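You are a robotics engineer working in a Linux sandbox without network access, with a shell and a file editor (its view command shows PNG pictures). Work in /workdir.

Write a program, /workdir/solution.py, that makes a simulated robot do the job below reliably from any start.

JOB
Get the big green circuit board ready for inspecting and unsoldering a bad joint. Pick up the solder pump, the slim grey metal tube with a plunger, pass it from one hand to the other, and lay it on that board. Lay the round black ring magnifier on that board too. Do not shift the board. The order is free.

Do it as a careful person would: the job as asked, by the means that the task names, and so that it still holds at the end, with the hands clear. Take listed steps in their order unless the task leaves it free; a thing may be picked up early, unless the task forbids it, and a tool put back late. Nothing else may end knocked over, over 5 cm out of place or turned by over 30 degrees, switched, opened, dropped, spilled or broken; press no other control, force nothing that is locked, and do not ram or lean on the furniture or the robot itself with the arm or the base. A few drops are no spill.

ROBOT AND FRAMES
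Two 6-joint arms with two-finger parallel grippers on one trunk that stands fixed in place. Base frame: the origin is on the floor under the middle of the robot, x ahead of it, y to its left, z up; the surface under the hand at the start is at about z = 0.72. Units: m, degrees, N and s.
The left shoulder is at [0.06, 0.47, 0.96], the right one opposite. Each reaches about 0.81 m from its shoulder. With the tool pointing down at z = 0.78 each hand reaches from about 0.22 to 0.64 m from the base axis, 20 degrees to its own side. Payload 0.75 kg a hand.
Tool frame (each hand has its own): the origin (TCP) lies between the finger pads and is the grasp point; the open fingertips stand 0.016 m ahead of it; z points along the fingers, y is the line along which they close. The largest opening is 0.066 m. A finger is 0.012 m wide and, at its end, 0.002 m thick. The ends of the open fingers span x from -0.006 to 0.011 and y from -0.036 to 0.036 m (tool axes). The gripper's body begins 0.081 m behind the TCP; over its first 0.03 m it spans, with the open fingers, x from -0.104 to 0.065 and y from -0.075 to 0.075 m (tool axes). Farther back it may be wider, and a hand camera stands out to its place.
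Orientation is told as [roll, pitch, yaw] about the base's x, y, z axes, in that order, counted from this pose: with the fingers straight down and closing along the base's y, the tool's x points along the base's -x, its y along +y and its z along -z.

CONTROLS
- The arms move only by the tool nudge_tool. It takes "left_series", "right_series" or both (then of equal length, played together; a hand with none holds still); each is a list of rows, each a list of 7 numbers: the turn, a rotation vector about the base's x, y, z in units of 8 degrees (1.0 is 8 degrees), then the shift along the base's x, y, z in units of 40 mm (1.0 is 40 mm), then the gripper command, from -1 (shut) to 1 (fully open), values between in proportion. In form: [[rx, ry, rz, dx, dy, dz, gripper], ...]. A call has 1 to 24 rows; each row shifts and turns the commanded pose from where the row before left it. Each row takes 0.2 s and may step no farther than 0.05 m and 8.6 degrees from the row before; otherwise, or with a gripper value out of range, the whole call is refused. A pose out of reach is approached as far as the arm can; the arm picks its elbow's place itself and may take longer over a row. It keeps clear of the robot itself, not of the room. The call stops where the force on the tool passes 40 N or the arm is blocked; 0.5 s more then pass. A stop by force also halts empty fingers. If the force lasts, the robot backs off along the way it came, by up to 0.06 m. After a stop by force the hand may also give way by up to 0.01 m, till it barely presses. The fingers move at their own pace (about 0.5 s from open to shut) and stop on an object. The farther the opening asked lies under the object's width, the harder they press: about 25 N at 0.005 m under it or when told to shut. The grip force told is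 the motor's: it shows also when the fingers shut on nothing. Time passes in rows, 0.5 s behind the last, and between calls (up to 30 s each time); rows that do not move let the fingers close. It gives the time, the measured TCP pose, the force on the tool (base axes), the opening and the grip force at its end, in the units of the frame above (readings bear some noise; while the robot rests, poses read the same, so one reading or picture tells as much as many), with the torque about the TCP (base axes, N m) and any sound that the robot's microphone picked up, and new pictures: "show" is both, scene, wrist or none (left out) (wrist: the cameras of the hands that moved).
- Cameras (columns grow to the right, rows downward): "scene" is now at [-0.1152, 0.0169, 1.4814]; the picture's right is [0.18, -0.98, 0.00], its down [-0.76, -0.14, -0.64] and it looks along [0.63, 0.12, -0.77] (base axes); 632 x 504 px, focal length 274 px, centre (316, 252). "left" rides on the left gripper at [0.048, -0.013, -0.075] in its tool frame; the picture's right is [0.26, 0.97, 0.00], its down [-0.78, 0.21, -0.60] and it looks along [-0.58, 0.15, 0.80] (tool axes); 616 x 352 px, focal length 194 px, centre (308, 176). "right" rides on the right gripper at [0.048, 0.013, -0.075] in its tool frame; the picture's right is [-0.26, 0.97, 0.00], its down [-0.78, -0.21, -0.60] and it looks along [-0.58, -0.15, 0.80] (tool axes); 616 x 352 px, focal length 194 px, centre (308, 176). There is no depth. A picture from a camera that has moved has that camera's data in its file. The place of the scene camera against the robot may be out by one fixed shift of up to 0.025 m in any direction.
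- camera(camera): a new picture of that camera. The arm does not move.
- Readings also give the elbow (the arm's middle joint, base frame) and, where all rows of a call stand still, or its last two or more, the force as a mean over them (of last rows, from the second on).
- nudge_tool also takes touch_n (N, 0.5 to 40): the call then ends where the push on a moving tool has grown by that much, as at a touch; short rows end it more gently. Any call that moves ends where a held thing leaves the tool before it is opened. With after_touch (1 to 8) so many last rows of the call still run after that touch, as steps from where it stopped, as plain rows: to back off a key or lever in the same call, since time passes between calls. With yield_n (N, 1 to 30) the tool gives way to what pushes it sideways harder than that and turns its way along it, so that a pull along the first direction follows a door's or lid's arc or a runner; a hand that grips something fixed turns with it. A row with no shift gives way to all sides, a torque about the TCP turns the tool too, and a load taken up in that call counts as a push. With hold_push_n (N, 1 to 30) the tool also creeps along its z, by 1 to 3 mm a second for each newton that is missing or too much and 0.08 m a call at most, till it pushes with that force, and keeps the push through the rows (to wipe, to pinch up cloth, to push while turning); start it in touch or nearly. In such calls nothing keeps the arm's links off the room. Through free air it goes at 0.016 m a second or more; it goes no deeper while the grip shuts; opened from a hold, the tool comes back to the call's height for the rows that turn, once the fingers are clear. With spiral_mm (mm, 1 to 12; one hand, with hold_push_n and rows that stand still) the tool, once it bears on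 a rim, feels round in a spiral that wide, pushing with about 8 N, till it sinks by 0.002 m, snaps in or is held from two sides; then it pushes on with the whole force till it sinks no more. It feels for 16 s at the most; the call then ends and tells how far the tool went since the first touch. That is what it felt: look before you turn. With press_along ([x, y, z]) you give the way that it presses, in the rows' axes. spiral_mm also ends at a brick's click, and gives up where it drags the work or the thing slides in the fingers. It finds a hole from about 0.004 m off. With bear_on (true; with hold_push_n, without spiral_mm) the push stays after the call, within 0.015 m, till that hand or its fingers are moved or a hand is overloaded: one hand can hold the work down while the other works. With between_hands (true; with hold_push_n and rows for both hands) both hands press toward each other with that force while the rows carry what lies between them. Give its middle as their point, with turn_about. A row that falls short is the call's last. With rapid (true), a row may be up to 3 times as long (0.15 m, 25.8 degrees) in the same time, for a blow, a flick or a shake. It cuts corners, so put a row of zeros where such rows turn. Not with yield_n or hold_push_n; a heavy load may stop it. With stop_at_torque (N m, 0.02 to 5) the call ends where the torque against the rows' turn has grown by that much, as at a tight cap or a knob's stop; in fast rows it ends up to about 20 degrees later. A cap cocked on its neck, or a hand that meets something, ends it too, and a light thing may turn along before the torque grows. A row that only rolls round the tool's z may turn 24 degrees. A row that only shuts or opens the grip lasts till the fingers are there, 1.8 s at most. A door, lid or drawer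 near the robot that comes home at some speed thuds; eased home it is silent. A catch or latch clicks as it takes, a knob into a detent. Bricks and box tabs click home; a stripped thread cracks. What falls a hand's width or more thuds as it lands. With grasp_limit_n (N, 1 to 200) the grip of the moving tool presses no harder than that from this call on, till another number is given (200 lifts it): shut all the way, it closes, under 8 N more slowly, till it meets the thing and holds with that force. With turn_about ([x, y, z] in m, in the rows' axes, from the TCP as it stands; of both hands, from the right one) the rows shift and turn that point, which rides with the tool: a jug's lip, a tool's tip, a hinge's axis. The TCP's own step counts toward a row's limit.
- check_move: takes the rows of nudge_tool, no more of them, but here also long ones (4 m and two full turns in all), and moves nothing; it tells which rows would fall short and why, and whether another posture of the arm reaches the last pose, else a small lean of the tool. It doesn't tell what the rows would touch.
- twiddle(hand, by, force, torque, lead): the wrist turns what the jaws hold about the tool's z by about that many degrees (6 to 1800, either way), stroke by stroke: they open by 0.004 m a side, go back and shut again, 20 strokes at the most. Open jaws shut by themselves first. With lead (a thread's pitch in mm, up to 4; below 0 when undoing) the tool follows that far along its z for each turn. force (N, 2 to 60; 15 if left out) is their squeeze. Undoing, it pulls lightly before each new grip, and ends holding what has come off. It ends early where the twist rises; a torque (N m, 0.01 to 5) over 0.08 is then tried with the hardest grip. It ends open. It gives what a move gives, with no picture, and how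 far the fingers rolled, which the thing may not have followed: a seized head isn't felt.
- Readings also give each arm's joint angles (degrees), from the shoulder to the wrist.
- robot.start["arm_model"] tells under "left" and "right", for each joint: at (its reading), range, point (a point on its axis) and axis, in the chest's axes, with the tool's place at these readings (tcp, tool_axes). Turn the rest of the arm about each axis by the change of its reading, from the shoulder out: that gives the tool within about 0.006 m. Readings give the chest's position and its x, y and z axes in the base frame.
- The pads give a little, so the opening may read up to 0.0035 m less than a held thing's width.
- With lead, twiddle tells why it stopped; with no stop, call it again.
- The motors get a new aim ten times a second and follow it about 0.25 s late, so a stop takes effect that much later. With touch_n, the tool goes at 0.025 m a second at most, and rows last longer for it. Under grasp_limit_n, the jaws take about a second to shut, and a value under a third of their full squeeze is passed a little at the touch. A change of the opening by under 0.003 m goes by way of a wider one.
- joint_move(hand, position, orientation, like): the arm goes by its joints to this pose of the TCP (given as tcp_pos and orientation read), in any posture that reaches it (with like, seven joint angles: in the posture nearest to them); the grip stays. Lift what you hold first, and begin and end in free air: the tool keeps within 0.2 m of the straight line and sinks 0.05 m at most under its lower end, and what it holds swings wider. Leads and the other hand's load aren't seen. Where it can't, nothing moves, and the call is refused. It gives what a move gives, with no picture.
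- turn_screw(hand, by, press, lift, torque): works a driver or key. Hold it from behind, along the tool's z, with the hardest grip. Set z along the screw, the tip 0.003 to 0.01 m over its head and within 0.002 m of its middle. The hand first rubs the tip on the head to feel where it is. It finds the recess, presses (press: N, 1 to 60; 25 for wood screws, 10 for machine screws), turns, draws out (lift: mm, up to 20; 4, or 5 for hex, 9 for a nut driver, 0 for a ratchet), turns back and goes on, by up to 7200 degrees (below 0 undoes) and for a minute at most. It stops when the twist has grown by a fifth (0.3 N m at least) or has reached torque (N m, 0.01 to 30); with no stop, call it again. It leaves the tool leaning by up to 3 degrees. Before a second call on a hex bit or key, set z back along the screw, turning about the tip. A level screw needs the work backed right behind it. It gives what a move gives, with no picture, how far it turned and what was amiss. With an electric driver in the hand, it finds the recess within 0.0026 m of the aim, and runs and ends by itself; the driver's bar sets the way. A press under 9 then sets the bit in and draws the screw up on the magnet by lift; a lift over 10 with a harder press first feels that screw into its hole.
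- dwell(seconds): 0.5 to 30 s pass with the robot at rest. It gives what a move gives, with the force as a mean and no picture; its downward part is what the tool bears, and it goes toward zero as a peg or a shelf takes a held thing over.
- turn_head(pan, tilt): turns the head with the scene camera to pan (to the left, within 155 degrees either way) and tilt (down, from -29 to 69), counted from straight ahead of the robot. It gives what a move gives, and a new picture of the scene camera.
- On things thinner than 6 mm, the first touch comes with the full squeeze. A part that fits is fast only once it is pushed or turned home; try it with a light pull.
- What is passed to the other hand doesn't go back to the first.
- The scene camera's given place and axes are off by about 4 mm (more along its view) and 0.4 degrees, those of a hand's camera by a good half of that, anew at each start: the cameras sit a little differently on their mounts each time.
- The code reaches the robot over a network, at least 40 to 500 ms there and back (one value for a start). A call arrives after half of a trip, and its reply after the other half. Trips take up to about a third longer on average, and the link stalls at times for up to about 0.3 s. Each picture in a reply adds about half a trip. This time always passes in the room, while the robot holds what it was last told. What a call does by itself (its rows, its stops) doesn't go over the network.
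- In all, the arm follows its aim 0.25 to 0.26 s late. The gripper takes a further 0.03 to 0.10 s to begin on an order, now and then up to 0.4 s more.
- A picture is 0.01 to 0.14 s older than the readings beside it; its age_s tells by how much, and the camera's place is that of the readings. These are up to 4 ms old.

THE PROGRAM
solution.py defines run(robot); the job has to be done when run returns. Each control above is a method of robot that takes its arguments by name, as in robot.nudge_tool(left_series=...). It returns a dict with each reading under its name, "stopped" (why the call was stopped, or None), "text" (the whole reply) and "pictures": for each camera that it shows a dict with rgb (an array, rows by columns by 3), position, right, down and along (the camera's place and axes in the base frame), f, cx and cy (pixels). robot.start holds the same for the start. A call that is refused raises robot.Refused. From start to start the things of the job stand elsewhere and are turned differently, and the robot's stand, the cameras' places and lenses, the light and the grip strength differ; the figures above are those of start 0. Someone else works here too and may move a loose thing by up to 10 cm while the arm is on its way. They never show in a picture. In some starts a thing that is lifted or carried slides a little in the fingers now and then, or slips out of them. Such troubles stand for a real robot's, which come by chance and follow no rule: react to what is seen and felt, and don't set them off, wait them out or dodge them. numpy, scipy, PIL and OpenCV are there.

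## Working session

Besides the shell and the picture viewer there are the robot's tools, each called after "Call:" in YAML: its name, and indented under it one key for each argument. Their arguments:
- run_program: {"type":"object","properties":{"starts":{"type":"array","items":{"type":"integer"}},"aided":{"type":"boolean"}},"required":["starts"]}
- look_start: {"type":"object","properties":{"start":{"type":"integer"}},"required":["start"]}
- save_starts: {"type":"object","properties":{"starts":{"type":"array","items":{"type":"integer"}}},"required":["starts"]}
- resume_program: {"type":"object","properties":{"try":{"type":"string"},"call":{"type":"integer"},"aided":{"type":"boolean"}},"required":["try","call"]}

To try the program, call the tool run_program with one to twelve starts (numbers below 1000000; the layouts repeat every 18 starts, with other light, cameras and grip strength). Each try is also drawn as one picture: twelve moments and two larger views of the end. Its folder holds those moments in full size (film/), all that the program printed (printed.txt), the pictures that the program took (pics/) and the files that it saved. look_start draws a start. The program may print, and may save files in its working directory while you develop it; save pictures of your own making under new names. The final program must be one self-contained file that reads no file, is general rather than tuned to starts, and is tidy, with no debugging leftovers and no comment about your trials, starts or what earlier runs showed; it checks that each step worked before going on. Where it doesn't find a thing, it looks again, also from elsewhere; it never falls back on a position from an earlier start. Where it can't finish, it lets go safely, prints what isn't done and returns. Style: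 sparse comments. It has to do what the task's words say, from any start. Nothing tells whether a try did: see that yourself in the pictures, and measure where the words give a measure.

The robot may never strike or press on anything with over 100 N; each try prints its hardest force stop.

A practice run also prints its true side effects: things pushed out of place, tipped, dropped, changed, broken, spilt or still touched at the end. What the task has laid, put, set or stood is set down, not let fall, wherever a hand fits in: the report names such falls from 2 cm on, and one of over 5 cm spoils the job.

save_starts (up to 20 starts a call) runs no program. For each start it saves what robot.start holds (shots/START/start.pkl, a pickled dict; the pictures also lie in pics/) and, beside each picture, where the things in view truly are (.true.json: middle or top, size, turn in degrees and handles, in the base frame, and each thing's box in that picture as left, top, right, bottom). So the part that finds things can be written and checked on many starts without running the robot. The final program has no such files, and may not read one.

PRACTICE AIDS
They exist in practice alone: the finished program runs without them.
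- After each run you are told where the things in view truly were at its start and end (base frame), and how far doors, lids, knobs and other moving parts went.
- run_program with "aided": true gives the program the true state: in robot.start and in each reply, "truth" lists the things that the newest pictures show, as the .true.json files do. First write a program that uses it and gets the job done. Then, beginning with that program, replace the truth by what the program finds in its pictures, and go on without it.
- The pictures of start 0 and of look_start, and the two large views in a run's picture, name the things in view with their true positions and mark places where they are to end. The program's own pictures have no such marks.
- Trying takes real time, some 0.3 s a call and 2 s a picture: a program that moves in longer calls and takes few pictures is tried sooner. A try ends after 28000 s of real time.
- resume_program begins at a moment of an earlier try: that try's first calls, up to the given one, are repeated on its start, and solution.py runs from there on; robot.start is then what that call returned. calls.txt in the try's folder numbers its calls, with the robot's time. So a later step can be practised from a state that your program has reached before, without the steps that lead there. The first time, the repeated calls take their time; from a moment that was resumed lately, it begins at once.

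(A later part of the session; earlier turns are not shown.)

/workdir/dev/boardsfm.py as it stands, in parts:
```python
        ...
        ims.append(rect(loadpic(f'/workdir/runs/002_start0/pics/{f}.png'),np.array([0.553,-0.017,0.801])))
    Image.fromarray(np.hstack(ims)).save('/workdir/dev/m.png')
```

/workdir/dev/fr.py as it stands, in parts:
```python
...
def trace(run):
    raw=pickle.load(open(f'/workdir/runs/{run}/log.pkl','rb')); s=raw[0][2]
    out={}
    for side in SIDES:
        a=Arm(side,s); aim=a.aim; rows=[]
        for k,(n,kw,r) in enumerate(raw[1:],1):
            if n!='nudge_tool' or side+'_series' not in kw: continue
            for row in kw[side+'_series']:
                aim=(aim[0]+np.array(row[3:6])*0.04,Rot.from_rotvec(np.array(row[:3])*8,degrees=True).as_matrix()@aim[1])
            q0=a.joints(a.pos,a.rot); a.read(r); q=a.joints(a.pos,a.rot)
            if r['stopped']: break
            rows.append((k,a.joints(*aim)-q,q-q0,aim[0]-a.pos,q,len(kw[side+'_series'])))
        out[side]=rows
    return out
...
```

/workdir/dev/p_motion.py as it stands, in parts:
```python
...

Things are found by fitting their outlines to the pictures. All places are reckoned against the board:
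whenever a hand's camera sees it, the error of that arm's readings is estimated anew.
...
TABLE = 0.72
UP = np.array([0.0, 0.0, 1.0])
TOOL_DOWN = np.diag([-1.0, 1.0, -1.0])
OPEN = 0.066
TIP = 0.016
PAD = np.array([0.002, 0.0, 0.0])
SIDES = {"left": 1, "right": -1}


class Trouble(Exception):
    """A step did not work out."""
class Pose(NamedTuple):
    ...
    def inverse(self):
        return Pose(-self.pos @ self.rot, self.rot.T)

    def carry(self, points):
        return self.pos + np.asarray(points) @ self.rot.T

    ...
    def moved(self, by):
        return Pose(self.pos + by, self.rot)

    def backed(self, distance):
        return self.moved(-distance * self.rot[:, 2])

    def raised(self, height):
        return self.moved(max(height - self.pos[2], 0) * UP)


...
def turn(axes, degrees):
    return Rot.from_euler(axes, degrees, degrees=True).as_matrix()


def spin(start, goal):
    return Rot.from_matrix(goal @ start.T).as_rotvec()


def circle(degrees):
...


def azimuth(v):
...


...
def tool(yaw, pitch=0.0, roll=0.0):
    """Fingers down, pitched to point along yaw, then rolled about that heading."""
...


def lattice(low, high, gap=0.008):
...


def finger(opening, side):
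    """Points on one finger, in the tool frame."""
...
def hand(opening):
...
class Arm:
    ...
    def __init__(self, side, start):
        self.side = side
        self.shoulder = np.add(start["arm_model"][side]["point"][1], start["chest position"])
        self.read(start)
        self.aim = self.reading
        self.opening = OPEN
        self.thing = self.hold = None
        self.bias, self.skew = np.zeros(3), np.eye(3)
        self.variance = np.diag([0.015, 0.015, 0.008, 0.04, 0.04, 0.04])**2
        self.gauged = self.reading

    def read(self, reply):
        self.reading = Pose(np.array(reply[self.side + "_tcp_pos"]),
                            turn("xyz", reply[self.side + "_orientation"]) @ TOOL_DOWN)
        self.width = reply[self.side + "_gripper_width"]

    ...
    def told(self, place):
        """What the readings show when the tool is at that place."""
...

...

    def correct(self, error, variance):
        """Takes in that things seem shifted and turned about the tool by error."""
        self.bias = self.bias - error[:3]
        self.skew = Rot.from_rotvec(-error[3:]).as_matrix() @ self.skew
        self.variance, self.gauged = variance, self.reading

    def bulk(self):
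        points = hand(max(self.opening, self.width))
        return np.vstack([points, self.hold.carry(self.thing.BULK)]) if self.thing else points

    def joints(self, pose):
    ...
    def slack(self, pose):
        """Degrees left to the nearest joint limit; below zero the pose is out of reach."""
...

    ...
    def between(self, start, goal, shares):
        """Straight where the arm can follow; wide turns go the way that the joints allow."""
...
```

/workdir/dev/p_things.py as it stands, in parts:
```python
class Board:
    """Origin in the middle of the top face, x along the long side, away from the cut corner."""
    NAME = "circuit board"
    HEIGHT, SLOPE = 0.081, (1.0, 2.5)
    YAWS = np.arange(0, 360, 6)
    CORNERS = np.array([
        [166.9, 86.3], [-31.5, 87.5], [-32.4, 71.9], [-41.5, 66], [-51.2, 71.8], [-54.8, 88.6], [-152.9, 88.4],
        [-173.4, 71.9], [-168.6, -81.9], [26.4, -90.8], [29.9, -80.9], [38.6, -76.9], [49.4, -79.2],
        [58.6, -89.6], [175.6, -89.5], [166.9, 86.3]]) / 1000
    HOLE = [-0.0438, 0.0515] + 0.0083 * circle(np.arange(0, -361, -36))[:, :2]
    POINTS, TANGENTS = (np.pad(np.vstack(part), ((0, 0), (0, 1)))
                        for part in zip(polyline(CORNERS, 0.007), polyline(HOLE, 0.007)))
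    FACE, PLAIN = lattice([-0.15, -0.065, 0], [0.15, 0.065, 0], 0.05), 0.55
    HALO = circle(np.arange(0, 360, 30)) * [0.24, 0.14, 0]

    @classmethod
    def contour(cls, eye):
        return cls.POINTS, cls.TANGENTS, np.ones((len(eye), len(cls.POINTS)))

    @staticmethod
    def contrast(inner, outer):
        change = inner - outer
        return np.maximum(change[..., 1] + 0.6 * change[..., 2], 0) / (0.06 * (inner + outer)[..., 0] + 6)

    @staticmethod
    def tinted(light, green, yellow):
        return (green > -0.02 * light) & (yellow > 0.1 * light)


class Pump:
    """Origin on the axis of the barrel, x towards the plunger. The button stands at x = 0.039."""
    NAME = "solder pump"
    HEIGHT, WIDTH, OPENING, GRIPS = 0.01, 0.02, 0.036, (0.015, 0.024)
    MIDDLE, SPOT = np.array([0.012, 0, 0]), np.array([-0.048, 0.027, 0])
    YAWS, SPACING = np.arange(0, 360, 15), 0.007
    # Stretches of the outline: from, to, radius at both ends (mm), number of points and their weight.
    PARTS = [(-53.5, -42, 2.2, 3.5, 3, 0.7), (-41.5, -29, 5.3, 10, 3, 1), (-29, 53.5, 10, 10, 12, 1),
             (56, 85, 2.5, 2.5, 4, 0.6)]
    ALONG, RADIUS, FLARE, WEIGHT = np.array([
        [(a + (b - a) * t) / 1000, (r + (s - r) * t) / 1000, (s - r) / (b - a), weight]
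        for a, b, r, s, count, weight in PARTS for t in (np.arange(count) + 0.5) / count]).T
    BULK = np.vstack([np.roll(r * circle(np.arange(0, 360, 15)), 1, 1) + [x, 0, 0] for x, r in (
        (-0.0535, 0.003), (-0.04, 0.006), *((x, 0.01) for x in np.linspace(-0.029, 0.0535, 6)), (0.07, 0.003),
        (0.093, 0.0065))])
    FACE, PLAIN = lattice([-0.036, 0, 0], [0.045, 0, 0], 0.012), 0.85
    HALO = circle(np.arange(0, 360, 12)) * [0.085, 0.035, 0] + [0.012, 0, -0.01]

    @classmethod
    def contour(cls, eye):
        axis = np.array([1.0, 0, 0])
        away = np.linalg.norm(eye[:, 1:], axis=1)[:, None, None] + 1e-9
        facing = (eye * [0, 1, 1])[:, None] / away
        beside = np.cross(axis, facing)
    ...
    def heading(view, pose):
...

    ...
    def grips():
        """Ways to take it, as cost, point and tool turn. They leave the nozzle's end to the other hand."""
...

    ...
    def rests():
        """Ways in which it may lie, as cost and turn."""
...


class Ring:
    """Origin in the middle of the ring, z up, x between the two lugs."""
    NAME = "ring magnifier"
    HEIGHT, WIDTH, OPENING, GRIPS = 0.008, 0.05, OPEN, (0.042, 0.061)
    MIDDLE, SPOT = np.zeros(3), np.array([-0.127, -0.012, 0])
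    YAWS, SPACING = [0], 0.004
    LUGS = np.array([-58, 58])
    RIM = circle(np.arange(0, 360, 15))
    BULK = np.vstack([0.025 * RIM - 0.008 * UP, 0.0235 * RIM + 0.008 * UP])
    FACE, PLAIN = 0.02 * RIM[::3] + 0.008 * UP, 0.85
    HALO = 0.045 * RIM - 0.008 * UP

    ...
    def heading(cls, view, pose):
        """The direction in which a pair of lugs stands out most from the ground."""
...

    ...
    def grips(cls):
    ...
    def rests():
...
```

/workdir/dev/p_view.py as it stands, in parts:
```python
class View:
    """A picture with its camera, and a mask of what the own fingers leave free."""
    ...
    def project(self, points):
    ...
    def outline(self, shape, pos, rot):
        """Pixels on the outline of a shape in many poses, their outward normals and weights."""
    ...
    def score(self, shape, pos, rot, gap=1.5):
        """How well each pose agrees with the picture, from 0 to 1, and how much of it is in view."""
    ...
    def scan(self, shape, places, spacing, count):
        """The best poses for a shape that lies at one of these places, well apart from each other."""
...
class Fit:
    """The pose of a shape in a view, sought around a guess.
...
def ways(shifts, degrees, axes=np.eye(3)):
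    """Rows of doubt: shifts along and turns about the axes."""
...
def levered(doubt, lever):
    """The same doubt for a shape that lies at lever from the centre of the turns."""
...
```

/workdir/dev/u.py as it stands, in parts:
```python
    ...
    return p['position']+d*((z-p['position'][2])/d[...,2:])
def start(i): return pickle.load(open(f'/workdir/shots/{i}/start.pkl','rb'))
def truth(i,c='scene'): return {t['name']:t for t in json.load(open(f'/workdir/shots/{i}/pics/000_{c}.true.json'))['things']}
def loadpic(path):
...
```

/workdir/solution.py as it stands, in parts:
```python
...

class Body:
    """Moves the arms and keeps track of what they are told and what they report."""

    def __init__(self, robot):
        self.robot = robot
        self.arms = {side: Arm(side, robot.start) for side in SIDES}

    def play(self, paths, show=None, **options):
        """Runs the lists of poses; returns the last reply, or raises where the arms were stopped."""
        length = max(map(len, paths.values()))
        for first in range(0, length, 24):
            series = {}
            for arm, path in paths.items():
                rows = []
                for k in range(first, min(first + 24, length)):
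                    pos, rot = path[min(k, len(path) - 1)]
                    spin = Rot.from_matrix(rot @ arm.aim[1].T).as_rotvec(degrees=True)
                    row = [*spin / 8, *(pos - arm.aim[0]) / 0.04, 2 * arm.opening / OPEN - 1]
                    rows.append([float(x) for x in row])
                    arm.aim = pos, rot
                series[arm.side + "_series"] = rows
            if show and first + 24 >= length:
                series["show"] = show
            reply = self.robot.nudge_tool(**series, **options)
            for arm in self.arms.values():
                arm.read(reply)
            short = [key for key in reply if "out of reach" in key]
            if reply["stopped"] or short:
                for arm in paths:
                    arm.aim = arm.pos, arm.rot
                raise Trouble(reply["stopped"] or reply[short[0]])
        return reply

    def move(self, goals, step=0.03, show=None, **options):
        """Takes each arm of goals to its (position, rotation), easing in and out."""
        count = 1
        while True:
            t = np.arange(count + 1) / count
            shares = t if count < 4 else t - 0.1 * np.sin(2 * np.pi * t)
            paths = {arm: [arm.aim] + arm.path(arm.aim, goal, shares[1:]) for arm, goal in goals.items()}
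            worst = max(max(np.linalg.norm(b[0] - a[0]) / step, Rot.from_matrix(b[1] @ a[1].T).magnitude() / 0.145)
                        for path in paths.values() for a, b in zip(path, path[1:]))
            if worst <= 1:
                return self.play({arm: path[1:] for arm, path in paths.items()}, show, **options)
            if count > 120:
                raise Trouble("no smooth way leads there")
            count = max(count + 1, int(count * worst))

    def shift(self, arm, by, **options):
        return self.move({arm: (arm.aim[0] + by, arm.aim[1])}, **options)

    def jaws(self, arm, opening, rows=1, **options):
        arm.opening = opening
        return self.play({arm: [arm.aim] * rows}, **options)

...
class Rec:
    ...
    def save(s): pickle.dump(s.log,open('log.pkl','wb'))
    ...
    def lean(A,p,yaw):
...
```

```bash
cd /workdir/dev; python - <<'E'
s=open('p_motion.py').read()
a=s.index('    def correct(self'); b=s.index('    def bulk(self')
s=s[:a]+'''    def gauge(self, place, variance):
        self.bias, self.skew = place.pos - self.reading.pos, place.rot @ self.reading.rot.T
        self.variance, self.gauged = variance, self.reading

'''+s[b:]
s=s.replace('''        points = hand(max(self.opening, self.width))
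        return np.vstack([points, self.hold.carry(self.thing.BULK)]) if self.thing else points
''','''        """Points on the hand and on what it holds, in the tool frame."""
        if self.thing:
            return np.vstack([hand(self.thing.WIDTH + RELEASE), self.hold.carry(self.thing.BULK)])
        return hand(self.opening)
''')
s=s.replace("TIP = 0.016\n","RELEASE = 0.014\nTIP = 0.016\n")
s=s.replace("[0.015, 0.015, 0.008, 0.04","[0.015, 0.015, 0.005, 0.04")
s+='''

class Body:
    """Moves the arms and keeps track of what they are told and what they report."""

    def __init__(self, robot):
        self.robot = robot
        self.arms = [Arm(side, robot.start) for side in SIDES]

    def play(self, paths, show=None):
        """Runs a list of poses for each arm; returns the last reply, or raises where the arms were stopped."""
        length = max(map(len, paths.values()))
        for first in range(0, length, 24):
            call, before = {}, {arm: arm.aim for arm in paths}
            for arm, path in paths.items():
                rows = call[arm.side + "_series"] = []
                for k in range(first, min(first + 24, length)):
                    pose = path[min(k, len(path) - 1)]
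                    row = [*np.degrees(spin(arm.aim.rot, pose.rot)) / 8, *(pose.pos - arm.aim.pos) / 0.04,
                           2 * arm.opening / OPEN - 1]
                    rows.append([float(x) for x in row])
                    arm.aim = pose
            if show and first + 24 >= length:
                call["show"] = show
            try:
                reply = self.robot.nudge_tool(**call)
            except self.robot.Refused as refusal:
                for arm in paths:
                    arm.aim = before[arm]
                raise Trouble(refusal)
            for arm in self.arms:
                arm.read(reply)
            short = [key for key in reply if "out of reach" in key]
            if reply["stopped"] or short:
                for arm in paths:
                    arm.aim = arm.reading
                raise Trouble(reply["stopped"] or short[0])
        return reply

    def move(self, arm, *places, step=0.03, show=None):
        poses = [arm.aim]
        for place in places:
            poses += arm.path(poses[-1], arm.told(place), step)
        return self.play({arm: poses[1:] + poses[-1:] * bool(show)}, show)

    def close_in(self, arm, place, step=0.012, show=None):
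        """Moves by what the readings still lack, so that the lag of the soft joints drops out."""
        goal = arm.told(place)
        aim = Pose(arm.aim.pos + goal.pos - arm.reading.pos, goal.rot @ arm.reading.rot.T @ arm.aim.rot)
        return self.play({arm: arm.path(arm.aim, aim, step) + [aim] * bool(show)}, show)

    def rise(self, arm, by, step=0.015, show=None):
        """Leaves a low place. The shoulder's friction is taken up first, or the fingers would swing back."""
        q = arm.joints(arm.aim)
        lead = arm.pose(q - [0, 2, 0, 0, 0, 0]) @ arm.pose(q).inverse() @ arm.aim
        return self.play({arm: [lead] + arm.path(lead, lead.moved(by), step)}, show)

    def jaws(self, arm, opening, show=None):
        arm.opening = min(opening, OPEN)
        return self.play({arm: [arm.aim] * 2}, show)
'''
open('p_motion.py','w').write(s)
s=open('p_things.py').read()
s=s.replace('''        (0.093, 0.0065))])
''','''        (0.093, 0.0065))] + [0.0033 * circle(np.arange(0, 360, 90)) + [0.039, 0, 0.014]])
''')
a=s.index('    @staticmethod\n    def rests():\n        """Ways'); b=s.index('class Ring')
s=s[:a]+'''    @staticmethod
    def pitch(hold):
        """The pitch of the tool at which it lies level."""
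        return np.degrees(np.arctan(-hold.rot[2, 0] / hold.rot[0, 0]))


'''+s[b:]
a=s.index('    @staticmethod\n    def rests():')
s=s[:a]+'''    @staticmethod
    def pitch(hold):
        return np.degrees(np.arctan(hold.rot[0, 2] / hold.rot[2, 2]))
'''
open('p_things.py','w').write(s)
E
cat > p_plan.py <<'E'


class Bench:
    """The table, the board, the tub on which it lies and what has been laid on it."""
    TOP = np.array([0.175, 0.09])

    def __init__(self, board):
        self.board = board
        middle = board.carry([-0.002, 0.069, 0])
        self.tub = Pose(np.r_[middle[:2], TABLE + 0.035], turn("z", azimuth(board.rot[:, 0]) + 16))
        self.boxes = [(board @ Pose(-0.019 * UP), [*self.TOP, 0.021]), (self.tub, [0.089, 0.089, 0.035])]
        self.laid = {}

    def clearance(self, points, fixtures=True):
        boxes = self.boxes * fixtures
        for thing, pose in self.laid.items():
            low, high = thing.BULK.min(0), thing.BULK.max(0)
            boxes.append((pose @ Pose((low + high) / 2), (high - low) / 2))
        over = [np.abs(pose.local(points)) - half for pose, half in boxes]
        return min((np.linalg.norm(np.maximum(o, 0), axis=-1).min() for o in over), default=1)

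    def on_board(self, point, margin=0.0):
        local = self.board.local(point)
        return (np.abs(local[:2]) < self.TOP - margin).all() and local[2] > -0.03

    def ground(self, point):
        """The frame of the surface under a point."""
        return self.board if self.on_board(point) else Pose(TABLE * UP)

    def lying(self, thing, point, yaw):
        """The pose of a thing that rests on the surface under this point."""
        ground = self.ground(point)
        turned = turn("z", yaw - azimuth(ground.rot[:, 0]))
        return ground @ Pose(np.r_[ground.local(point)[:2], thing.HEIGHT], turned)

    def places(self, thing, middle, extent):
        """Where a thing could lie within that extent round a point, on the table or on the board."""
        flat = lattice(middle[:2] - extent, middle[:2] + extent, thing.SPACING)
        low = np.c_[flat, np.full(len(flat), TABLE + thing.HEIGHT)]
        high = self.board.local(np.c_[flat, np.full(len(flat), self.board.pos[2])]) * [1, 1, 0]
        high = self.board.carry(high[(np.abs(high[:, :2]) < self.TOP).all(1)] + thing.HEIGHT * UP)
        return np.vstack([low[np.abs(self.tub.local(low)[:, :2]).max(1) > 0.089], high])


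def cheapest(options, surcharge, what):
    """The option (cost, ...) whose cost and surcharge are least together."""
    best, least = None, np.inf
    for cost, *option in sorted(options, key=lambda option: option[0]):
        if cost >= least:
            break
        total = cost + surcharge(*option)
        if total < least:
            best, least = option, total
    if best is None:
        raise Trouble("found no way to " + what)
    print('   plan', what, 'cost %.2f' % least)  # dbg
    return best


def crowding(clearance, wanted=0.025):
    return np.inf if clearance < 0.003 else 6 * max(0, 1 - clearance / wanted)**2


def plan_look(bench, arm, point):
    """A place from which the hand's camera sees the ground round a point."""
    radial, points = azimuth(point - arm.shoulder), arm.bulk()
    options = [((pitch / 25)**2 + (aside / 40)**2 + 20 * away,
                Pose(point, tool(radial + aside, pitch)).backed(away))
               for pitch, aside, away in product(range(-8, 49, 8), (0, -30, 30), (0.14, 0.17, 0.2, 0.24))]

    def surcharge(place):
        return arm.strain(place) + crowding(bench.clearance(place.carry(points)), 0.04)

    return cheapest(options, surcharge, "look there")[0]


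def plan_grip(bench, arm, thing, pose):
    """The place of the tool, relative to a lying thing, at which to shut the fingers."""
    on_board = bench.on_board(pose.pos)
    tips = np.vstack([finger(thing.OPENING if on_board else thing.WIDTH, side) for side in (1, -1)])
    floor = (0.004 if on_board else thing.LIFT) - thing.HEIGHT
    options = []
    for cost, point, rot in thing.grips():
        grip = Pose(point - rot @ PAD, rot)
        back = (floor - grip.carry(tips)[:, 2].min()) / -rot[2, 2]
        options.append((cost + 3 * max(0, (back - 0.008) / 0.004)**2, grip.backed(back)))
    points = hand(thing.OPENING)
    points = points[points[:, 2] < -0.02] if on_board else points

    def surcharge(grip):
        way = [(pose @ grip).backed(away) for away in (0, 0.025, 0.05, STANDOFFS[0])]
        strain = arm.strain(way[0], way[-1])
        if strain == np.inf:
            return strain
        return strain + crowding(min(bench.clearance(place.carry(points)) for place in way))

    return cheapest(options, surcharge, "grip the " + thing.NAME)[0]


def plan_way_out(bench, arm):
    """The level shift after which the held thing can rise past the board and the tub."""
    points = arm.place.carry(arm.bulk())

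    def room(shift, heights):
        return min(bench.clearance(points + shift + height * UP) for height in heights)

    now = room(0, [0.008])
    options = [(length * 20, length * way) for length in np.arange(0.015, 0.13, 0.015)
               for way in circle(np.arange(0, 360, 20))]

    def surcharge(shift):
        if room(shift / 2, [0.008]) < 0.8 * min(now, 0.02):
            return np.inf
        return arm.strain(arm.place.moved(shift)) + crowding(room(shift, np.arange(0.01, 0.11, 0.015)))

    return cheapest([(0, np.zeros(3))] + options, surcharge, "lift it clear")[0]


def plan_meeting(bench, giver, taker):
    """Where the giver holds the pump, low over the board, and the taker's place relative to the pump."""
    side, hold = SIDES[taker.side], giver.hold
    flip = 180 * (hold.rot[0, 0] > 0)
    pitch, given, taking = Pump.pitch(hold), giver.bulk(), hand(0.05)
    along = np.clip(hold.local(PAD)[0] - 0.042, -0.025, -0.019)
    options = []
    for yaw, roll, apart, height in product(range(-40, 41, 10), range(30, 71, 5), (105, 115), (0.058, 0.07, 0.085)):
        rot = turn("ZX", [yaw, side * roll]) @ tool(flip, pitch)
        give = Pose(bench.board.carry(Pump.SPOT + [-0.008, -0.008, height]) - rot @ hold.carry(Pump.MIDDLE), rot)
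        rot = tool(yaw, 12, side * (roll - apart))
        take = Pose((give @ hold).carry([along, 0, 0]) - rot @ PAD, rot).backed(TIP - 0.0075)
        options.append((((yaw + 15 * side) / 40)**2 + (115 - apart) / 30 + 40 * height, give, take))

    def surcharge(give, take):
        strain = giver.strain(give, give.backed(0.08)) + taker.strain(take, take.backed(0.07), take.backed(0.12))
        if strain == np.inf:
            return strain
        return strain + crowding(bench.clearance(np.vstack([give.carry(given), take.carry(taking)])), 0.04)

    give, take = cheapest(options, surcharge, "bring the hands together")
    return give, (give @ hold).inverse() @ take


def plan_rest(bench, arm, ground, spots):
    """The place of the tool at which the held thing comes to rest on one of the spots, given as (cost, point)."""
    thing, points = arm.thing, arm.bulk()
    middle = arm.hold.carry(thing.MIDDLE)
    leans = []
    for tilt, roll in product(range(-12, 13, 3), range(-30, 31, 6)):
        rot = tool(0, thing.pitch(arm.hold) + tilt, roll)
        height = -((points - middle) @ rot[2]).min()
        leans.append((((height - thing.HEIGHT) / 0.003)**2 + (tilt / 8)**2 + (roll / 20)**2, rot, height))
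    leans = sorted(leans, key=lambda lean: lean[0])[:30]
    turns = {aside: turn("z", aside) for aside in range(-180, 180, 10)}
    options = []
    for far, spot in spots:
        radial = turn("z", azimuth(ground.rot.T @ (ground.carry(spot) - arm.shoulder)))
        options += [(far + cost + (aside / 35)**2, spot + height * UP, radial @ turned @ rot)
                    for (cost, rot, height), (aside, turned) in product(leans, turns.items())]

    def placed(point, rot):
        return ground @ Pose(point - rot @ middle, rot)

    def surcharge(point, rot):
        place = placed(point, rot)
        strain = arm.strain(place, place.moved(0.06 * UP))
        if strain == np.inf:
            return strain
        return strain + crowding(bench.clearance(place.carry(points), ground is not bench.board))

    return placed(*cheapest(options, surcharge, "lay the " + thing.NAME))
E
cat > p_job.py <<'E'


class Job:
    def __init__(self, robot):
        self.robot, self.body = robot, Body(robot)
        self.arms = self.body.arms
        self.bench = None
        self.last_seen = {}
        self.taker = None

    def other(self, arm):
        return self.arms[arm is self.arms[0]]

    def travel(self, arm, goal, *via, show=None):
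        """Takes the hand to goal, as high as it takes to keep it and its load clear on the way."""
        points, start = arm.bulk(), arm.place
        for height in np.arange(TABLE + 0.08, TABLE + 0.34, 0.02):
            stops = [place.raised(height) for place in (start, *via, goal)]
            way = [place for a, b in zip(stops, stops[1:]) for place in arm.between(a, b, np.linspace(0, 1, 9))]
            swept = np.vstack([place.carry(points) for place in way])
            if swept[:, 2].min() > TABLE + 0.05 and self.bench.clearance(swept) > 0.035:
                break
        if stops[0].pos[2] > start.pos[2] + 0.005:
            self.body.move(arm, stops[0].moved(0.015 * UP))
        down = [goal] if stops[-1].pos[2] > goal.pos[2] else []
        return self.body.move(arm, *stops[1:], *down, show=show)

    @staticmethod
    def home(arm):
        side = SIDES[arm.side]
        return Pose(np.array([0.36, 0.36 * side, 1.02]), tool(-10 * side, 0, -30 * side))

    def park(self, arm):
        arm.opening = 0 if arm.thing else OPEN
        if np.linalg.norm(arm.place.pos - self.home(arm).pos) > 0.06:
            self.travel(arm, self.home(arm))

    def find_board(self):
        reply = self.body.play({arm: arm.path(arm.aim, self.home(arm), 0.03) for arm in self.arms}, "wrist")
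        places = lattice([0.25, -0.4, TABLE + Board.HEIGHT], [0.75, 0.4, TABLE + Board.HEIGHT], 0.015)
        for pan, tilt in ((0, 48), (-15, 40), (15, 56)):
            view = View(self.robot.turn_head(pan=pan, tilt=tilt)["pictures"]["scene"])
            fits = [Fit(view, Board, Pose(guess.pos, guess.rot @ turn("ZYX", [flip, *Board.SLOPE])),
                        ways([0.012, 0.012, 0.005], [0.5, 0.5, 3]))
                    for guess in view.scan(Board, places, 0.015, 2) for flip in (0, 180)]
            fit = max(fits, key=lambda fit: fit.score, default=None)
            print('board', [round(f.score, 2) for f in fits])  # dbg
            if fit and fit.score > 0.45:
                self.bench = Bench(Pose(np.r_[fit.pose.pos[:2], TABLE + Board.HEIGHT],
                                        turn("ZYX", [azimuth(fit.pose.rot[:, 0]), *Board.SLOPE])))
                for arm in self.arms:
                    self.look(arm, reply)
                return
        raise Trouble("the circuit board is not to be seen")

    def look(self, arm, reply):
        """The view from this hand, after gauging the arm against the board where that shows."""
        view, board = View(reply["pictures"][arm.side], arm), self.bench.board
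        if view.score(Board, board.pos[None], board.rot[None])[1][0] > 0.2:
            doubt = arm.doubt()
            fit = Fit(view, Board, board, levered(doubt, board.pos - arm.place.pos))
            good = fit.score > 0.45 and fit.seen > 0.2
            if good:
                arm.gauge(board @ fit.pose.inverse() @ arm.place, doubt.T @ fit.variance @ doubt)
                view.aim()
            dbg(self, view, Board, fit, good)  # dbg
        return view

    def sight(self, view, thing, pose):
        """The fit of a thing that should lie about there."""
        guess = self.bench.lying(thing, pose.pos, azimuth(pose.rot[:, 0]))
        doubt = ways([0.004, 0.004, 0.001], [0, 0, 5])
        if view.arm:
            doubt = np.vstack([doubt, levered(view.arm.doubt(), guess.pos - view.arm.place.pos)])
        fit = Fit(view, thing, guess, doubt)
        dbg(self, view, thing, fit, fit.merit > 0.35)  # dbg
        return fit

    def upright(self, view, thing, fit):
        if fit and fit.merit > 0.35 and fit.seen > 0.4:
            self.last_seen[thing] = fit.pose.pos
            return Pose(fit.pose.pos, self.bench.lying(thing, fit.pose.pos, thing.heading(view, fit.pose)).rot)

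    def spot(self, view, thing, middle):
        """The pose of a thing anywhere round that point in a hand's view, or None."""
        guesses = view.scan(thing, self.bench.places(thing, middle, np.array([0.2, 0.2])), thing.SPACING, 3)
        fits = [self.sight(view, thing, guess) for guess in guesses]
        return self.upright(view, thing, max(fits, key=lambda fit: fit.merit, default=None))

    def hints(self, thing):
        """Points worth a close look: where it was last, what the head sees, then all over the bench."""
        if thing in self.last_seen:
            yield self.last_seen.pop(thing)
        board = self.bench.board
        for pan, tilt in ((0, 48), (10, 56)):
            for arm in self.arms:
                self.park(arm)
            view = View(self.robot.turn_head(pan=pan, tilt=tilt)["pictures"]["scene"])
            places = self.bench.places(thing, np.array([0.46, 0]), np.array([0.24, 0.56]))
            fits = [self.sight(view, thing, guess) for guess in view.scan(thing, places, thing.SPACING, 4)]
            for fit in sorted(fits, key=lambda fit: -fit.merit)[:2]:
                yield fit.pose.pos
            yield board.carry(thing.SPOT)
        for y, x in product((-0.36, -0.2, 0.2, 0.36), (0.33, 0.45, 0.57)):
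            yield np.array([x, y, TABLE])

    def reacher(self, thing, point):
        """The arm on that side; once the pump is passed, the taker keeps it as far as it reaches."""
        def distance(arm):
            return np.linalg.norm((point - arm.shoulder)[:2])

        if thing is Pump and self.taker:
            return self.taker if distance(self.taker) < 0.7 else self.other(self.taker)
        return min(self.arms, key=distance)

    def find(self, thing):
        for hint in self.hints(thing):
            arm = self.reacher(thing, hint)
            self.park(self.other(arm))
            arm.opening = OPEN
            try:
                place = plan_look(self.bench, arm, self.bench.lying(thing, hint, 0).pos)
            except Trouble:
                continue
            pose = self.spot(self.look(arm, self.travel(arm, place, show="wrist")), thing, hint)
            if pose:
                return self.reacher(thing, pose.pos), pose
        raise Trouble("the " + thing.NAME + " is not to be seen")

    def pick(self, arm, thing, pose):
        """Closes in on the thing, looking again at each stage since it may be moved, and lifts it."""
        self.park(self.other(arm))
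        grip = plan_grip(self.bench, arm, thing, pose)
        arm.opening = thing.OPENING
        for standoff in STANDOFFS:
            place = (pose @ grip).backed(standoff)
            if standoff == STANDOFFS[0]:
                reply = self.travel(arm, place, show="wrist")
            else:
                reply = self.body.close_in(arm, place, show="wrist")
            view = self.look(arm, reply)
            fit = self.sight(view, thing, pose)
            before, pose = pose, self.upright(view, thing, fit)
            if not pose or np.linalg.norm((pose.pos - before.pos)[:2]) > 0.008 + standoff / 4:
                raise Trouble("the " + thing.NAME + " is no longer where it was")
            if thing is Ring:
                pose = Pose(pose.pos, before.rot)
            if standoff == STANDOFFS[0]:
                grip = plan_grip(self.bench, arm, thing, pose)
        place = pose @ grip
        for _ in range(2):
            self.body.close_in(arm, place, step=0.006)
            miss = arm.place.local(place.pos)
            print('  grip miss', np.round(miss * 1000, 1))  # dbg
            if miss[2] < 0.002:
                break
        if miss[2] > 0.006:
            raise Trouble("the fingers met something on the way down")
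        self.body.jaws(arm, 0)
        if not thing.GRIPS[0] < arm.width < thing.GRIPS[1]:
            raise Trouble("the fingers missed the " + thing.NAME)
        hold = arm.place.inverse() @ pose
        arm.thing, arm.hold = thing, Pose(hold.pos * [1, 0, 1], hold.rot)
        out = np.zeros(3) if self.bench.on_board(pose.pos) else plan_way_out(self.bench, arm)
        if out.any():
            self.body.rise(arm, 0.008 * UP)
            self.body.close_in(arm, place.moved(0.01 * UP + out))
            self.body.close_in(arm, arm.place.moved(0.04 * UP))
        else:
            self.body.rise(arm, 0.04 * UP)

    def check_hold(self, arm, reply):
        """Measures how the thing sits in the fingers."""
        view, thing = self.look(arm, reply), arm.thing
        if arm.width < 0.003:
            raise Trouble("the " + thing.NAME + " slipped out")
        guess = arm.place @ arm.hold
        self.last_seen[thing] = guess.pos
        doubt = ways([0.006, 0.0015, 0.003], [1.5, 7, 1.5], arm.place.rot)
        fit = Fit(view, thing, guess, levered(doubt, guess.pos - arm.place.pos))
        dbg(self, view, thing, fit, fit.score > 0.4, arm)  # dbg
        if fit.score > 0.4:
            arm.hold = arm.place.inverse() @ fit.pose

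    def hand_over(self, giver):
        taker = self.other(giver)
        self.check_hold(giver, self.robot.camera(camera=giver.side))
        give, grip = plan_meeting(self.bench, giver, taker)
        self.check_hold(giver, self.travel(giver, give, show="wrist"))
        pump = giver.place @ giver.hold
        taker.opening = 0.05
        self.travel(taker, (pump @ grip).backed(0.12))
        for standoff in (0.07, 0.03, 0.008):
            view = self.look(taker, self.body.close_in(taker, (pump @ grip).backed(standoff), show="wrist"))
            doubt = ways([0.003 + standoff / 20] * 3, [0, 2.5, 2.5], pump.rot)
            fit = Fit(view, Pump, pump, doubt)
            dbg(self, view, Pump, fit, fit.score > 0.35)  # dbg
            if fit.score > 0.35:
                pump = fit.pose
            elif standoff > 0.05:
                raise Trouble("the taking hand does not see the solder pump")
        self.body.close_in(taker, pump @ grip, step=0.006)
        print('  take miss', np.round(taker.place.local((pump @ grip).pos) * 1000, 1))  # dbg
        self.body.jaws(taker, 0)
        if not Pump.GRIPS[0] < taker.width < Pump.GRIPS[1]:
            raise Trouble("the taking hand missed the solder pump")
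        taker.thing, taker.hold, giver.thing = Pump, taker.place.inverse() @ pump, None
        self.taker = taker
        self.body.jaws(giver, 0.05)
        self.body.close_in(giver, giver.place.backed(0.09), step=0.02)
        self.park(giver)

    def lay(self, arm, ground, spots, *via):
        """Lowers the thing by sight till it all but touches, so that nothing presses on the ground."""
        thing = arm.thing
        self.check_hold(arm, self.robot.camera(camera=arm.side))
        rest = plan_rest(self.bench, arm, ground, spots)
        self.check_hold(arm, self.travel(arm, rest.moved(0.045 * UP), *(Pose(p, rest.rot) for p in via), show="wrist"))
        rest = plan_rest(self.bench, arm, ground, spots)
        self.check_hold(arm, self.body.close_in(arm, rest.moved(0.025 * UP), show="wrist"))
        for _ in range(8):
            gap = ground.local(arm.place.carry(arm.bulk()))[:, 2].min()
            print('  gap %.1f' % (gap * 1000))  # dbg
            if gap < GAP + 0.001:
                break
            down = min(gap - GAP, max(0.7 * (gap - GAP), 0.004))
            self.check_hold(arm, self.body.close_in(arm, arm.place.moved(-down * UP), step=0.006, show="wrist"))
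        else:
            raise Trouble("the " + thing.NAME + " does not come down")
        pose = arm.place @ arm.hold
        self.body.jaws(arm, arm.width + RELEASE)
        arm.thing = None
        view = self.look(arm, self.body.rise(arm, 0.06 * UP, show="wrist"))
        return self.upright(view, thing, self.sight(view, thing, pose)) or self.spot(view, thing, pose.pos)

    def lay_on_board(self, arm):
        thing, board = arm.thing, self.bench.board
        spots = [(0, thing.SPOT)] + [(0.5 + 40 * np.linalg.norm(spot - thing.SPOT), spot) for spot in Board.BORNE]
        round_tub = board.local(arm.place.pos)[1] > 0.1
        via = [np.r_[board.carry([-0.17, 0.17, 0])[:2], TABLE]] * bool(round_tub)
        pose = self.lay(arm, board, spots, *via)
        if not pose or not self.bench.on_board(pose.carry(thing.MIDDLE), 0.015):
            raise Trouble("the " + thing.NAME + " does not lie on the board")
        self.bench.laid[thing] = pose

    def recover(self):
        """Takes the hands back into free air; a hand that holds nothing opens."""
        for arm in sorted(self.arms, key=lambda arm: bool(arm.thing)):
            if arm.thing and arm.width < 0.003:
                self.last_seen[arm.thing], arm.thing = arm.place.pos, None
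            if not arm.thing and arm.opening == 0:
                self.body.jaws(arm, max(arm.width + RELEASE, 0.036))
            if arm.place.pos[2] < TABLE + 0.22:
                self.body.rise(arm, 0.05 * (UP if arm.thing else -arm.place.rot[:, 2]))

    def put(self, thing):
        """Brings the thing onto the board, taking up the work wherever a mishap has left it."""
        arm = next((arm for arm in self.arms if arm.thing), None)
        if not arm:
            arm, pose = self.find(thing)
            self.pick(arm, thing, pose)
        if thing is Pump and arm is not self.taker:
            self.hand_over(arm)
            arm = self.taker
        self.lay_on_board(arm)

    def work(self):
        self.find_board()
        for thing in (Pump, Ring):
            for _ in range(8):
                try:
                    self.put(thing)
                    break
                except Trouble as trouble:
                    print("Trying again:", trouble)
                    self.recover()
        for arm in self.arms:
            self.park(arm)


def run(robot):
    robot = Rec(robot)  # dbg
    job = Job(robot)
    try:
        job.work()
    except Trouble as trouble:
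        print("Stopped:", trouble)
    finally:  # dbg
        dbg_end(job)  # dbg
    for thing in (Pump, Ring):
        if not job.bench or thing not in job.bench.laid:
            print("Not done: the", thing.NAME, "does not lie on the board.")
E
cat > dbg.py <<'E'


import pickle
from PIL import Image
_TILES = []
class Rec:
    def __init__(s,robot):
        s._r=robot; s.start=robot.start; s.Refused=robot.Refused; s.log=[('start',{},robot.start)]; s.fits=[]
    def __getattr__(s,n):
        f=getattr(s._r,n)
        def g(**k):
            r=f(**k); s.log.append((n,k,r)); return r
        return g
    def truth(s,name):
        for _,_,r in s.log[::-1]:
            for t in (r.get('truth') or []):
                if t['name']==name: return t
def dbg(job, view, shape, fit, good, held=None):
    k=len(job.robot.log)-1; arm=view.arm; side=arm.side if arm else 'scene'
    txt='%d %s %s %.2f/%.2f/%.2f%s'%(k,side[0],shape.NAME.split()[-1][:4],fit.score,fit.merit,fit.seen,'' if good else ' BAD')
    if shape is Board: more='bias %s skew %s sd %s'%(np.round(arm.bias*1000,1),np.round(Rot.from_matrix(arm.skew).as_rotvec(degrees=True),1),np.round(np.sqrt(np.diag(arm.variance))[:3]*1000,1))
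    elif held: h=arm.place.inverse()@fit.pose; more='hold %s pitch %.1f w %.1f'%(np.round(h.local(PAD+[0,0,TIP])*1000 if 0 else h.pos*1000,1),shape.pitch(h),arm.width*1000)
    else: more='at %s yaw %.0f d %s'%(np.round(fit.pose.pos*1000),azimuth(fit.pose.rot[:,0]),np.round((fit.pose.pos-fit.guess.pos)*1000,1))
    print(txt,more)
    pose=job.bench.board if shape is Board and good else fit.pose
    px,_,w=view.outline(shape,pose.pos[None],pose.rot[None])
    job.robot.fits.append(dict(k=k,side=side,shape=shape.NAME,txt=txt,px=px[0][w[0]>0],good=good,pose=tuple(pose),guess=tuple(fit.guess),doubt=fit.doubt,place=tuple(arm.place) if arm else None,score=fit.score,held=bool(held)))
def dbg_end(job):
    pickle.dump(job.robot.log,open('log.pkl','wb')); pickle.dump((job.robot.fits,tuple(job.bench.board) if job.bench else None),open('fits.pkl','wb'))
E
python - <<'E'
s=open('p_things.py').read()
s=s.replace("HEIGHT, WIDTH, OPENING, GRIPS = 0.01, 0.02, 0.036, (0.015, 0.024)","HEIGHT, WIDTH, OPENING, LIFT, GRIPS = 0.01, 0.02, 0.036, 0.0005, (0.015, 0.024)")
s=s.replace("HEIGHT, WIDTH, OPENING, GRIPS = 0.008, 0.05, OPEN, (0.042, 0.061)","HEIGHT, WIDTH, OPENING, LIFT, GRIPS = 0.008, 0.05, OPEN, 0.002, (0.042, 0.061)")
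s=s.replace("    HALO = circle(np.arange(0, 360, 30)) * [0.24, 0.14, 0]\n","""    HALO = circle(np.arange(0, 360, 30)) * [0.24, 0.14, 0]
    BORNE = np.array([[-0.135, -0.035, 0], [-0.135, 0.01, 0], [-0.13, 0.045, 0], [-0.09, -0.025, 0], [-0.085, 0.04, 0],
                      [-0.04, 0, 0], [0, 0.035, 0]])
""")
open('p_things.py','w').write(s)
s=open('p_motion.py').read()
s=s.replace("TIP = 0.016\n","TIP = 0.016\nGAP = 0.003\nSTANDOFFS = (0.085, 0.04, 0.014)\n")
open('p_motion.py','w').write(s)
E
cat > build.sh <<'E'
#!/bin/bash
# build.sh [final]
cd /workdir/dev
if [ "$1" = final ]; then cat p_motion.py p_view.py p_things.py p_plan.py p_job.py | grep -v '# dbg$' > ../solution.py
else cat p_motion.py p_view.py p_things.py p_plan.py p_job.py dbg.py > ../solution.py; fi
python -m py_compile ../solution.py && wc -l ../solution.py; rm -rf ../__pycache__
E
chmod +x build.sh; ./build.sh
cat > lib.py <<'E'
import pickle,json,glob,os,time,sys
from PIL import Image
for _f in ('p_motion','p_view','p_things','p_plan','p_job','dbg'):
    exec(compile(open(f'/workdir/dev/{_f}.py').read(),_f+'.py','exec'))
np.set_printoptions(precision=4,suppress=True,linewidth=200)
def start(i): return pickle.load(open(f'/workdir/shots/{i}/start.pkl','rb'))
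def truth(i):
    T={}
    for c in ('scene','left','right'):
        for t in json.load(open(f'/workdir/shots/{i}/pics/000_{c}.true.json'))['things']: T.setdefault(t['name'],t)
    return T
def rundir(run): return sorted(glob.glob(f'/workdir/runs/*{run}'))[-1]
def loadlog(run): return [e[-1] for e in pickle.load(open(rundir(run)+'/log.pkl','rb'))]
def loadfits(run): return pickle.load(open(rundir(run)+'/fits.pkl','rb'))
def armat(log,k,side):
    a=Arm(side,log[0])
    a.read(next(r for r in log[k::-1] if side+'_tcp_pos' in r)); return a
def tru(log,k,name):
    for r in log[k::-1]:
        for t in r.get('truth') or []:
            if t['name']==name: return t
def dots(o,px,col,scale=1):
    for p in px:
        if abs(p).max()<3000: cv2.circle(o,tuple(int(x) for x in ((p+.5)*scale-.5)*8),7,col,-1,cv2.LINE_AA,3)
def draw(pic,view,items,gamma=0.7,scale=1,crop=None,label=''):
    o=(255*(pic['rgb']/255.)**gamma).astype('u1')
    m=view.image[...,3]<0.5; o[m]=o[m]*0.7+np.array([0,0,60])
    o=cv2.resize(o,None,fx=scale,fy=scale,interpolation=cv2.INTER_CUBIC)
    for shape,pose,col in items:
        px,n,w=view.outline(shape,pose[0][None],pose[1][None]); dots(o,px[0][w[0]>0],col,scale)
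    if crop is not None:
        c=view.project(crop[0])*scale; o=cv2.getRectSubPix(o,(crop[1],crop[1]),tuple(float(x) for x in np.round(c)))
    cv2.putText(o,label,(3,o.shape[0]-5),0,0.45,(255,255,0),1)
    return o
def sheet(ims,cols,out='/workdir/dev/m.png'):
    h=max(i.shape[0] for i in ims); w=max(i.shape[1] for i in ims)
    W=np.zeros((h*((len(ims)+cols-1)//cols),w*cols,3),'u1')
    for k,i in enumerate(ims): W[k//cols*h:k//cols*h+i.shape[0],k%cols*w:k%cols*w+i.shape[1]]=i
    Image.fromarray(W).save(out)
E
cat > show.py <<'E'
# show.py run first last : wrist pictures with the fitted outlines
from lib import *
run=sys.argv[1]; ks=[int(x) for x in sys.argv[2:]]
log=loadlog(run); fits,_=loadfits(run); ims=[]
for k in (range(ks[0],ks[1]+1) if len(ks)==2 else ks):
    for side,pic in (log[k].get('pictures') or {}).items() if k<len(log) else []:
        o=np.ascontiguousarray((255*(pic['rgb']/255.)**0.7).astype('u1')); y=14
        mine=[f for f in fits if f['k']==k and f['side']==side]
        for f in mine: dots(o,f['px'],(255,0,0) if f['good'] else (0,0,255))
        if side=='scene': o=np.ascontiguousarray(o[100:452,8:624])
        for t in [f['txt'] for f in mine] or [f'{k} {side}']: cv2.putText(o,t,(3,352-y),0,0.5,(255,255,0),1); y+=16
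        ims.append(o)
sheet(ims[:15],3)
E
cat > t.py <<'E'
from lib import *
print(len(hand(0.04)))
for i in range(18):
    s=start(i); T=truth(i); c=np.array(T['green circuit board']['centre'])
    bench=Bench(Pose(np.r_[c[:2],0.801],turn('ZYX',[-16,1,2.5])))
    L,R=Arm('left',s),Arm('right',s)
    import io,contextlib
    out=[]; t0=time.time()
    def ang(rot):
        e=Rot.from_matrix(rot@TOOL_DOWN).as_euler('ZXY',degrees=True); return '(%4.0f p%3.0f r%3.0f)'%(e[0],-e[2],e[1])
    buf=io.StringIO()
    with contextlib.redirect_stdout(buf):
      for arm,thing in ((R,Pump),(L,Ring)):
        t=T[thing.NAME]; pose=bench.lying(thing,np.array(t['centre']),t['yaw']+(180 if thing is Pump else 158))
        try:
            plan_look(bench,arm,pose.pos)
            g=plan_grip(bench,arm,thing,pose); place=pose@g
            out.append(ang(g.rot if thing is Pump else place.rot)+' c%.0f sl%.0f'%(1000*bench.clearance(place.carry(hand(thing.OPENING))),arm.slack(place)))
            arm.reading=place; arm.thing=thing; arm.hold=g.inverse()
            out.append('out %.0f'%(1000*np.linalg.norm(plan_way_out(bench,arm))))
            if thing is Pump:
                give,grip=plan_meeting(bench,R,L); take=give@R.hold@grip
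                out.append('meet'+ang(take.rot)+'z%.3f'%take.pos[2]); L.thing=Pump; L.hold=grip.inverse(); arm=L
            spots=[(0,thing.SPOT)]+[(0.5+40*np.linalg.norm(spot-thing.SPOT),spot) for spot in Board.BORNE]
            rest=plan_rest(bench,arm,bench.board,spots); p=rest@arm.hold
            out.append('lay'+ang(bench.board.rot.T@rest.rot)+str(np.round(bench.board.local(p.carry(thing.MIDDLE))*1000).astype(int)))
            bench.laid[thing]=p; L.thing=None
        except Trouble as e: out.append(str(e))
    print(i,*out,'|',*[l.split()[-1] for l in buf.getvalue().splitlines()],'t%.1f'%(time.time()-t0))
E
python t.py
```

```text
1084 ../solution.py
824
0 (  -0 p -0 r  0) c119 sl16 out 0 meet( -20 p 12 r-50)z0.878 lay( -29 p 12 r  0)[-48  27  10] ( -58 p 12 r  0) c30 sl14 out 0 lay( -26 p 12 r  0)[-127  -12    8] | 2.80 0.00 0.00 2.82 0.40 2.80 2.24 0.05 0.95 t0.3
1 (  -0 p-12 r 18) c7 sl21 out 15 meet( -10 p 12 r-50)z0.866 lay( -39 p 12 r  0)[-48  27  10] ( 112 p  9 r  0) c114 sl20 out 0 lay( -37 p  9 r  0)[-127  -12    8] | 2.80 5.97 0.42 2.80 0.00 2.80 1.96 0.00 0.21 t0.5
2 (  -0 p -0 r -6) c33 sl12 out 0 meet( -10 p 12 r-50)z0.866 lay( -32 p 12 r  0)[-48  27  10] (  87 p  9 r  0) c91 sl30 out 0 lay( -30 p  9 r  0)[-127  -12    8] | 2.80 0.23 0.14 2.80 0.00 2.80 1.96 0.00 0.46 t0.3
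3 (  -0 p -0 r  0) c159 sl28 out 0 meet( -10 p 12 r-50)z0.866 lay( -35 p 12 r  0)[-48  27  10] (-103 p  9 r  0) c36 sl26 out 0 lay( -33 p 12 r  0)[-127  -12    9] | 2.80 0.00 0.00 2.80 0.57 2.80 1.96 0.00 0.92 t0.3
4 (  -0 p 24 r  0) c25 sl19 out 75 meet( -30 p 12 r-55)z0.878 lay( -35 p 12 r  0)[-48  27  10] ( -87 p 12 r  0) c48 sl6 out 15 lay( -32 p 12 r  0)[-127  -12    8] | 2.80 1.29 1.50 2.99 0.33 2.90 3.04 0.71 0.64 t0.5
5 (  -0 p -6 r -6) c184 sl15 out 0 meet( -10 p 12 r-50)z0.866 lay( -35 p 12 r  0)[-48  27  10] ( -61 p  9 r  0) c47 sl21 out 0 lay( -33 p 12 r  0)[-127  -12    9] | 2.80 0.17 0.01 2.80 0.55 2.80 1.96 0.00 0.89 t0.3
6 (  -0 p -0 r 12) c23 sl19 out 0 meet( -10 p 12 r-50)z0.866 lay( -41 p 15 r -0)[-48  27  12] ( -87 p  9 r  0) c61 sl15 out 0 lay( -49 p 15 r  0)[-127  -12   11] | 2.80 0.54 0.00 2.81 1.27 2.80 1.97 0.00 2.39 t0.3
7 (  -0 p -6 r  6) c134 sl19 out 0 meet( -10 p 12 r-50)z0.866 lay( -41 p 15 r  0)[-48  27  12] (  40 p  9 r  0) c116 sl21 out 0 lay( -49 p 15 r  0)[-127  -12   11] | 2.80 0.16 0.00 2.81 1.23 2.80 1.98 0.00 2.35 t0.3
8 (  -0 p -0 r -6) c122 sl11 out 0 meet( -10 p 12 r-50)z0.866 lay( -29 p 12 r  0)[-48  27  10] (-147 p  9 r  0) c196 sl21 out 0 lay( -26 p  9 r  0)[-127  -12    8] | 2.80 0.32 0.23 2.81 0.40 2.80 1.96 0.00 1.10 t0.2
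9 (  -0 p -6 r  0) c23 sl14 out 0 meet( -10 p 12 r-50)z0.866 lay( -39 p 12 r  0)[-48  27  10] ( -83 p  9 r  0) c36 sl25 out 0 lay( -37 p  9 r  0)[-127  -12    8] | 2.80 0.11 0.02 2.80 0.00 2.80 1.98 0.00 0.19 t0.2
10 (  -0 p -0 r 24) c14 sl11 out 15 meet( -10 p 12 r-50)z0.866 lay( -35 p 12 r  0)[-48  27  10] (  89 p  9 r  0) c96 sl28 out 0 lay( -33 p 12 r  0)[-127  -12    9] | 2.80 4.34 0.36 2.80 0.56 2.80 1.96 0.00 0.93 t0.3
11 (  -0 p -0 r  0) c140 sl24 out 0 meet( -10 p 12 r-50)z0.866 lay( -35 p 12 r  0)[-48  27  10] (-132 p  9 r  0) c237 sl24 out 0 lay( -33 p 12 r  0)[-127  -12    9] | 2.80 0.00 0.00 2.80 0.55 2.80 1.96 0.00 0.92 t0.3
12 ( 180 p -0 r  0) c117 sl20 out 0 meet( -10 p 12 r-50)z0.866 lay( -35 p 12 r  0)[-48  27  10] (-157 p  9 r  0) c130 sl27 out 0 lay( -33 p 12 r  0)[-127  -12    9] | 2.80 0.45 0.00 2.80 0.55 2.80 1.96 0.00 0.91 t0.2
13 (  -0 p -0 r  0) c138 sl20 out 0 meet( -10 p 12 r-50)z0.866 lay( -49 p 12 r  6)[-85  40  11] ( -62 p 12 r  0) c44 sl12 out 0 lay( -35 p 21 r  0)[-127  -12   12] | 2.80 0.00 0.00 2.80 2.86 2.80 2.15 0.10 5.79 t0.5
14 (  -0 p -0 r  0) c38 sl20 out 0 meet( -10 p 12 r-50)z0.866 lay( -33 p 12 r  0)[-85  40  10] ( -15 p  9 r  0) c216 sl23 out 0 lay( -29 p 18 r  0)[-127  -12   12] | 2.80 0.00 0.00 2.80 2.40 2.80 1.96 0.00 5.37 t0.4
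15 (  -0 p -0 r  6) c39 sl17 out 0 meet( -10 p 12 r-50)z0.866 lay( -32 p 12 r  0)[-48  27  10] ( -15 p  9 r  0) c64 sl21 out 0 lay( -30 p  9 r  0)[-127  -12    8] | 2.80 0.09 0.00 2.80 0.00 2.80 1.96 0.00 0.55 t0.3
16 (  -0 p -0 r  0) c173 sl27 out 0 meet( -10 p 12 r-50)z0.866 lay( -35 p 12 r -0)[-48  27  10] ( -65 p 12 r  0) c23 sl11 out 0 lay( -33 p 12 r  0)[-127  -12    8] | 2.80 0.00 0.00 2.80 0.55 2.86 2.30 0.22 0.64 t0.3
17 (  -0 p -0 r  0) c135 sl24 out 0 meet( -10 p 12 r-50)z0.866 lay( -35 p 12 r  0)[-48  27  10] (-158 p  9 r  0) c175 sl20 out 0 lay( -33 p 12 r  0)[-127  -12    9] | 2.80 0.00 0.00 2.80 0.55 2.80 1.96 0.00 0.91 t0.2
```

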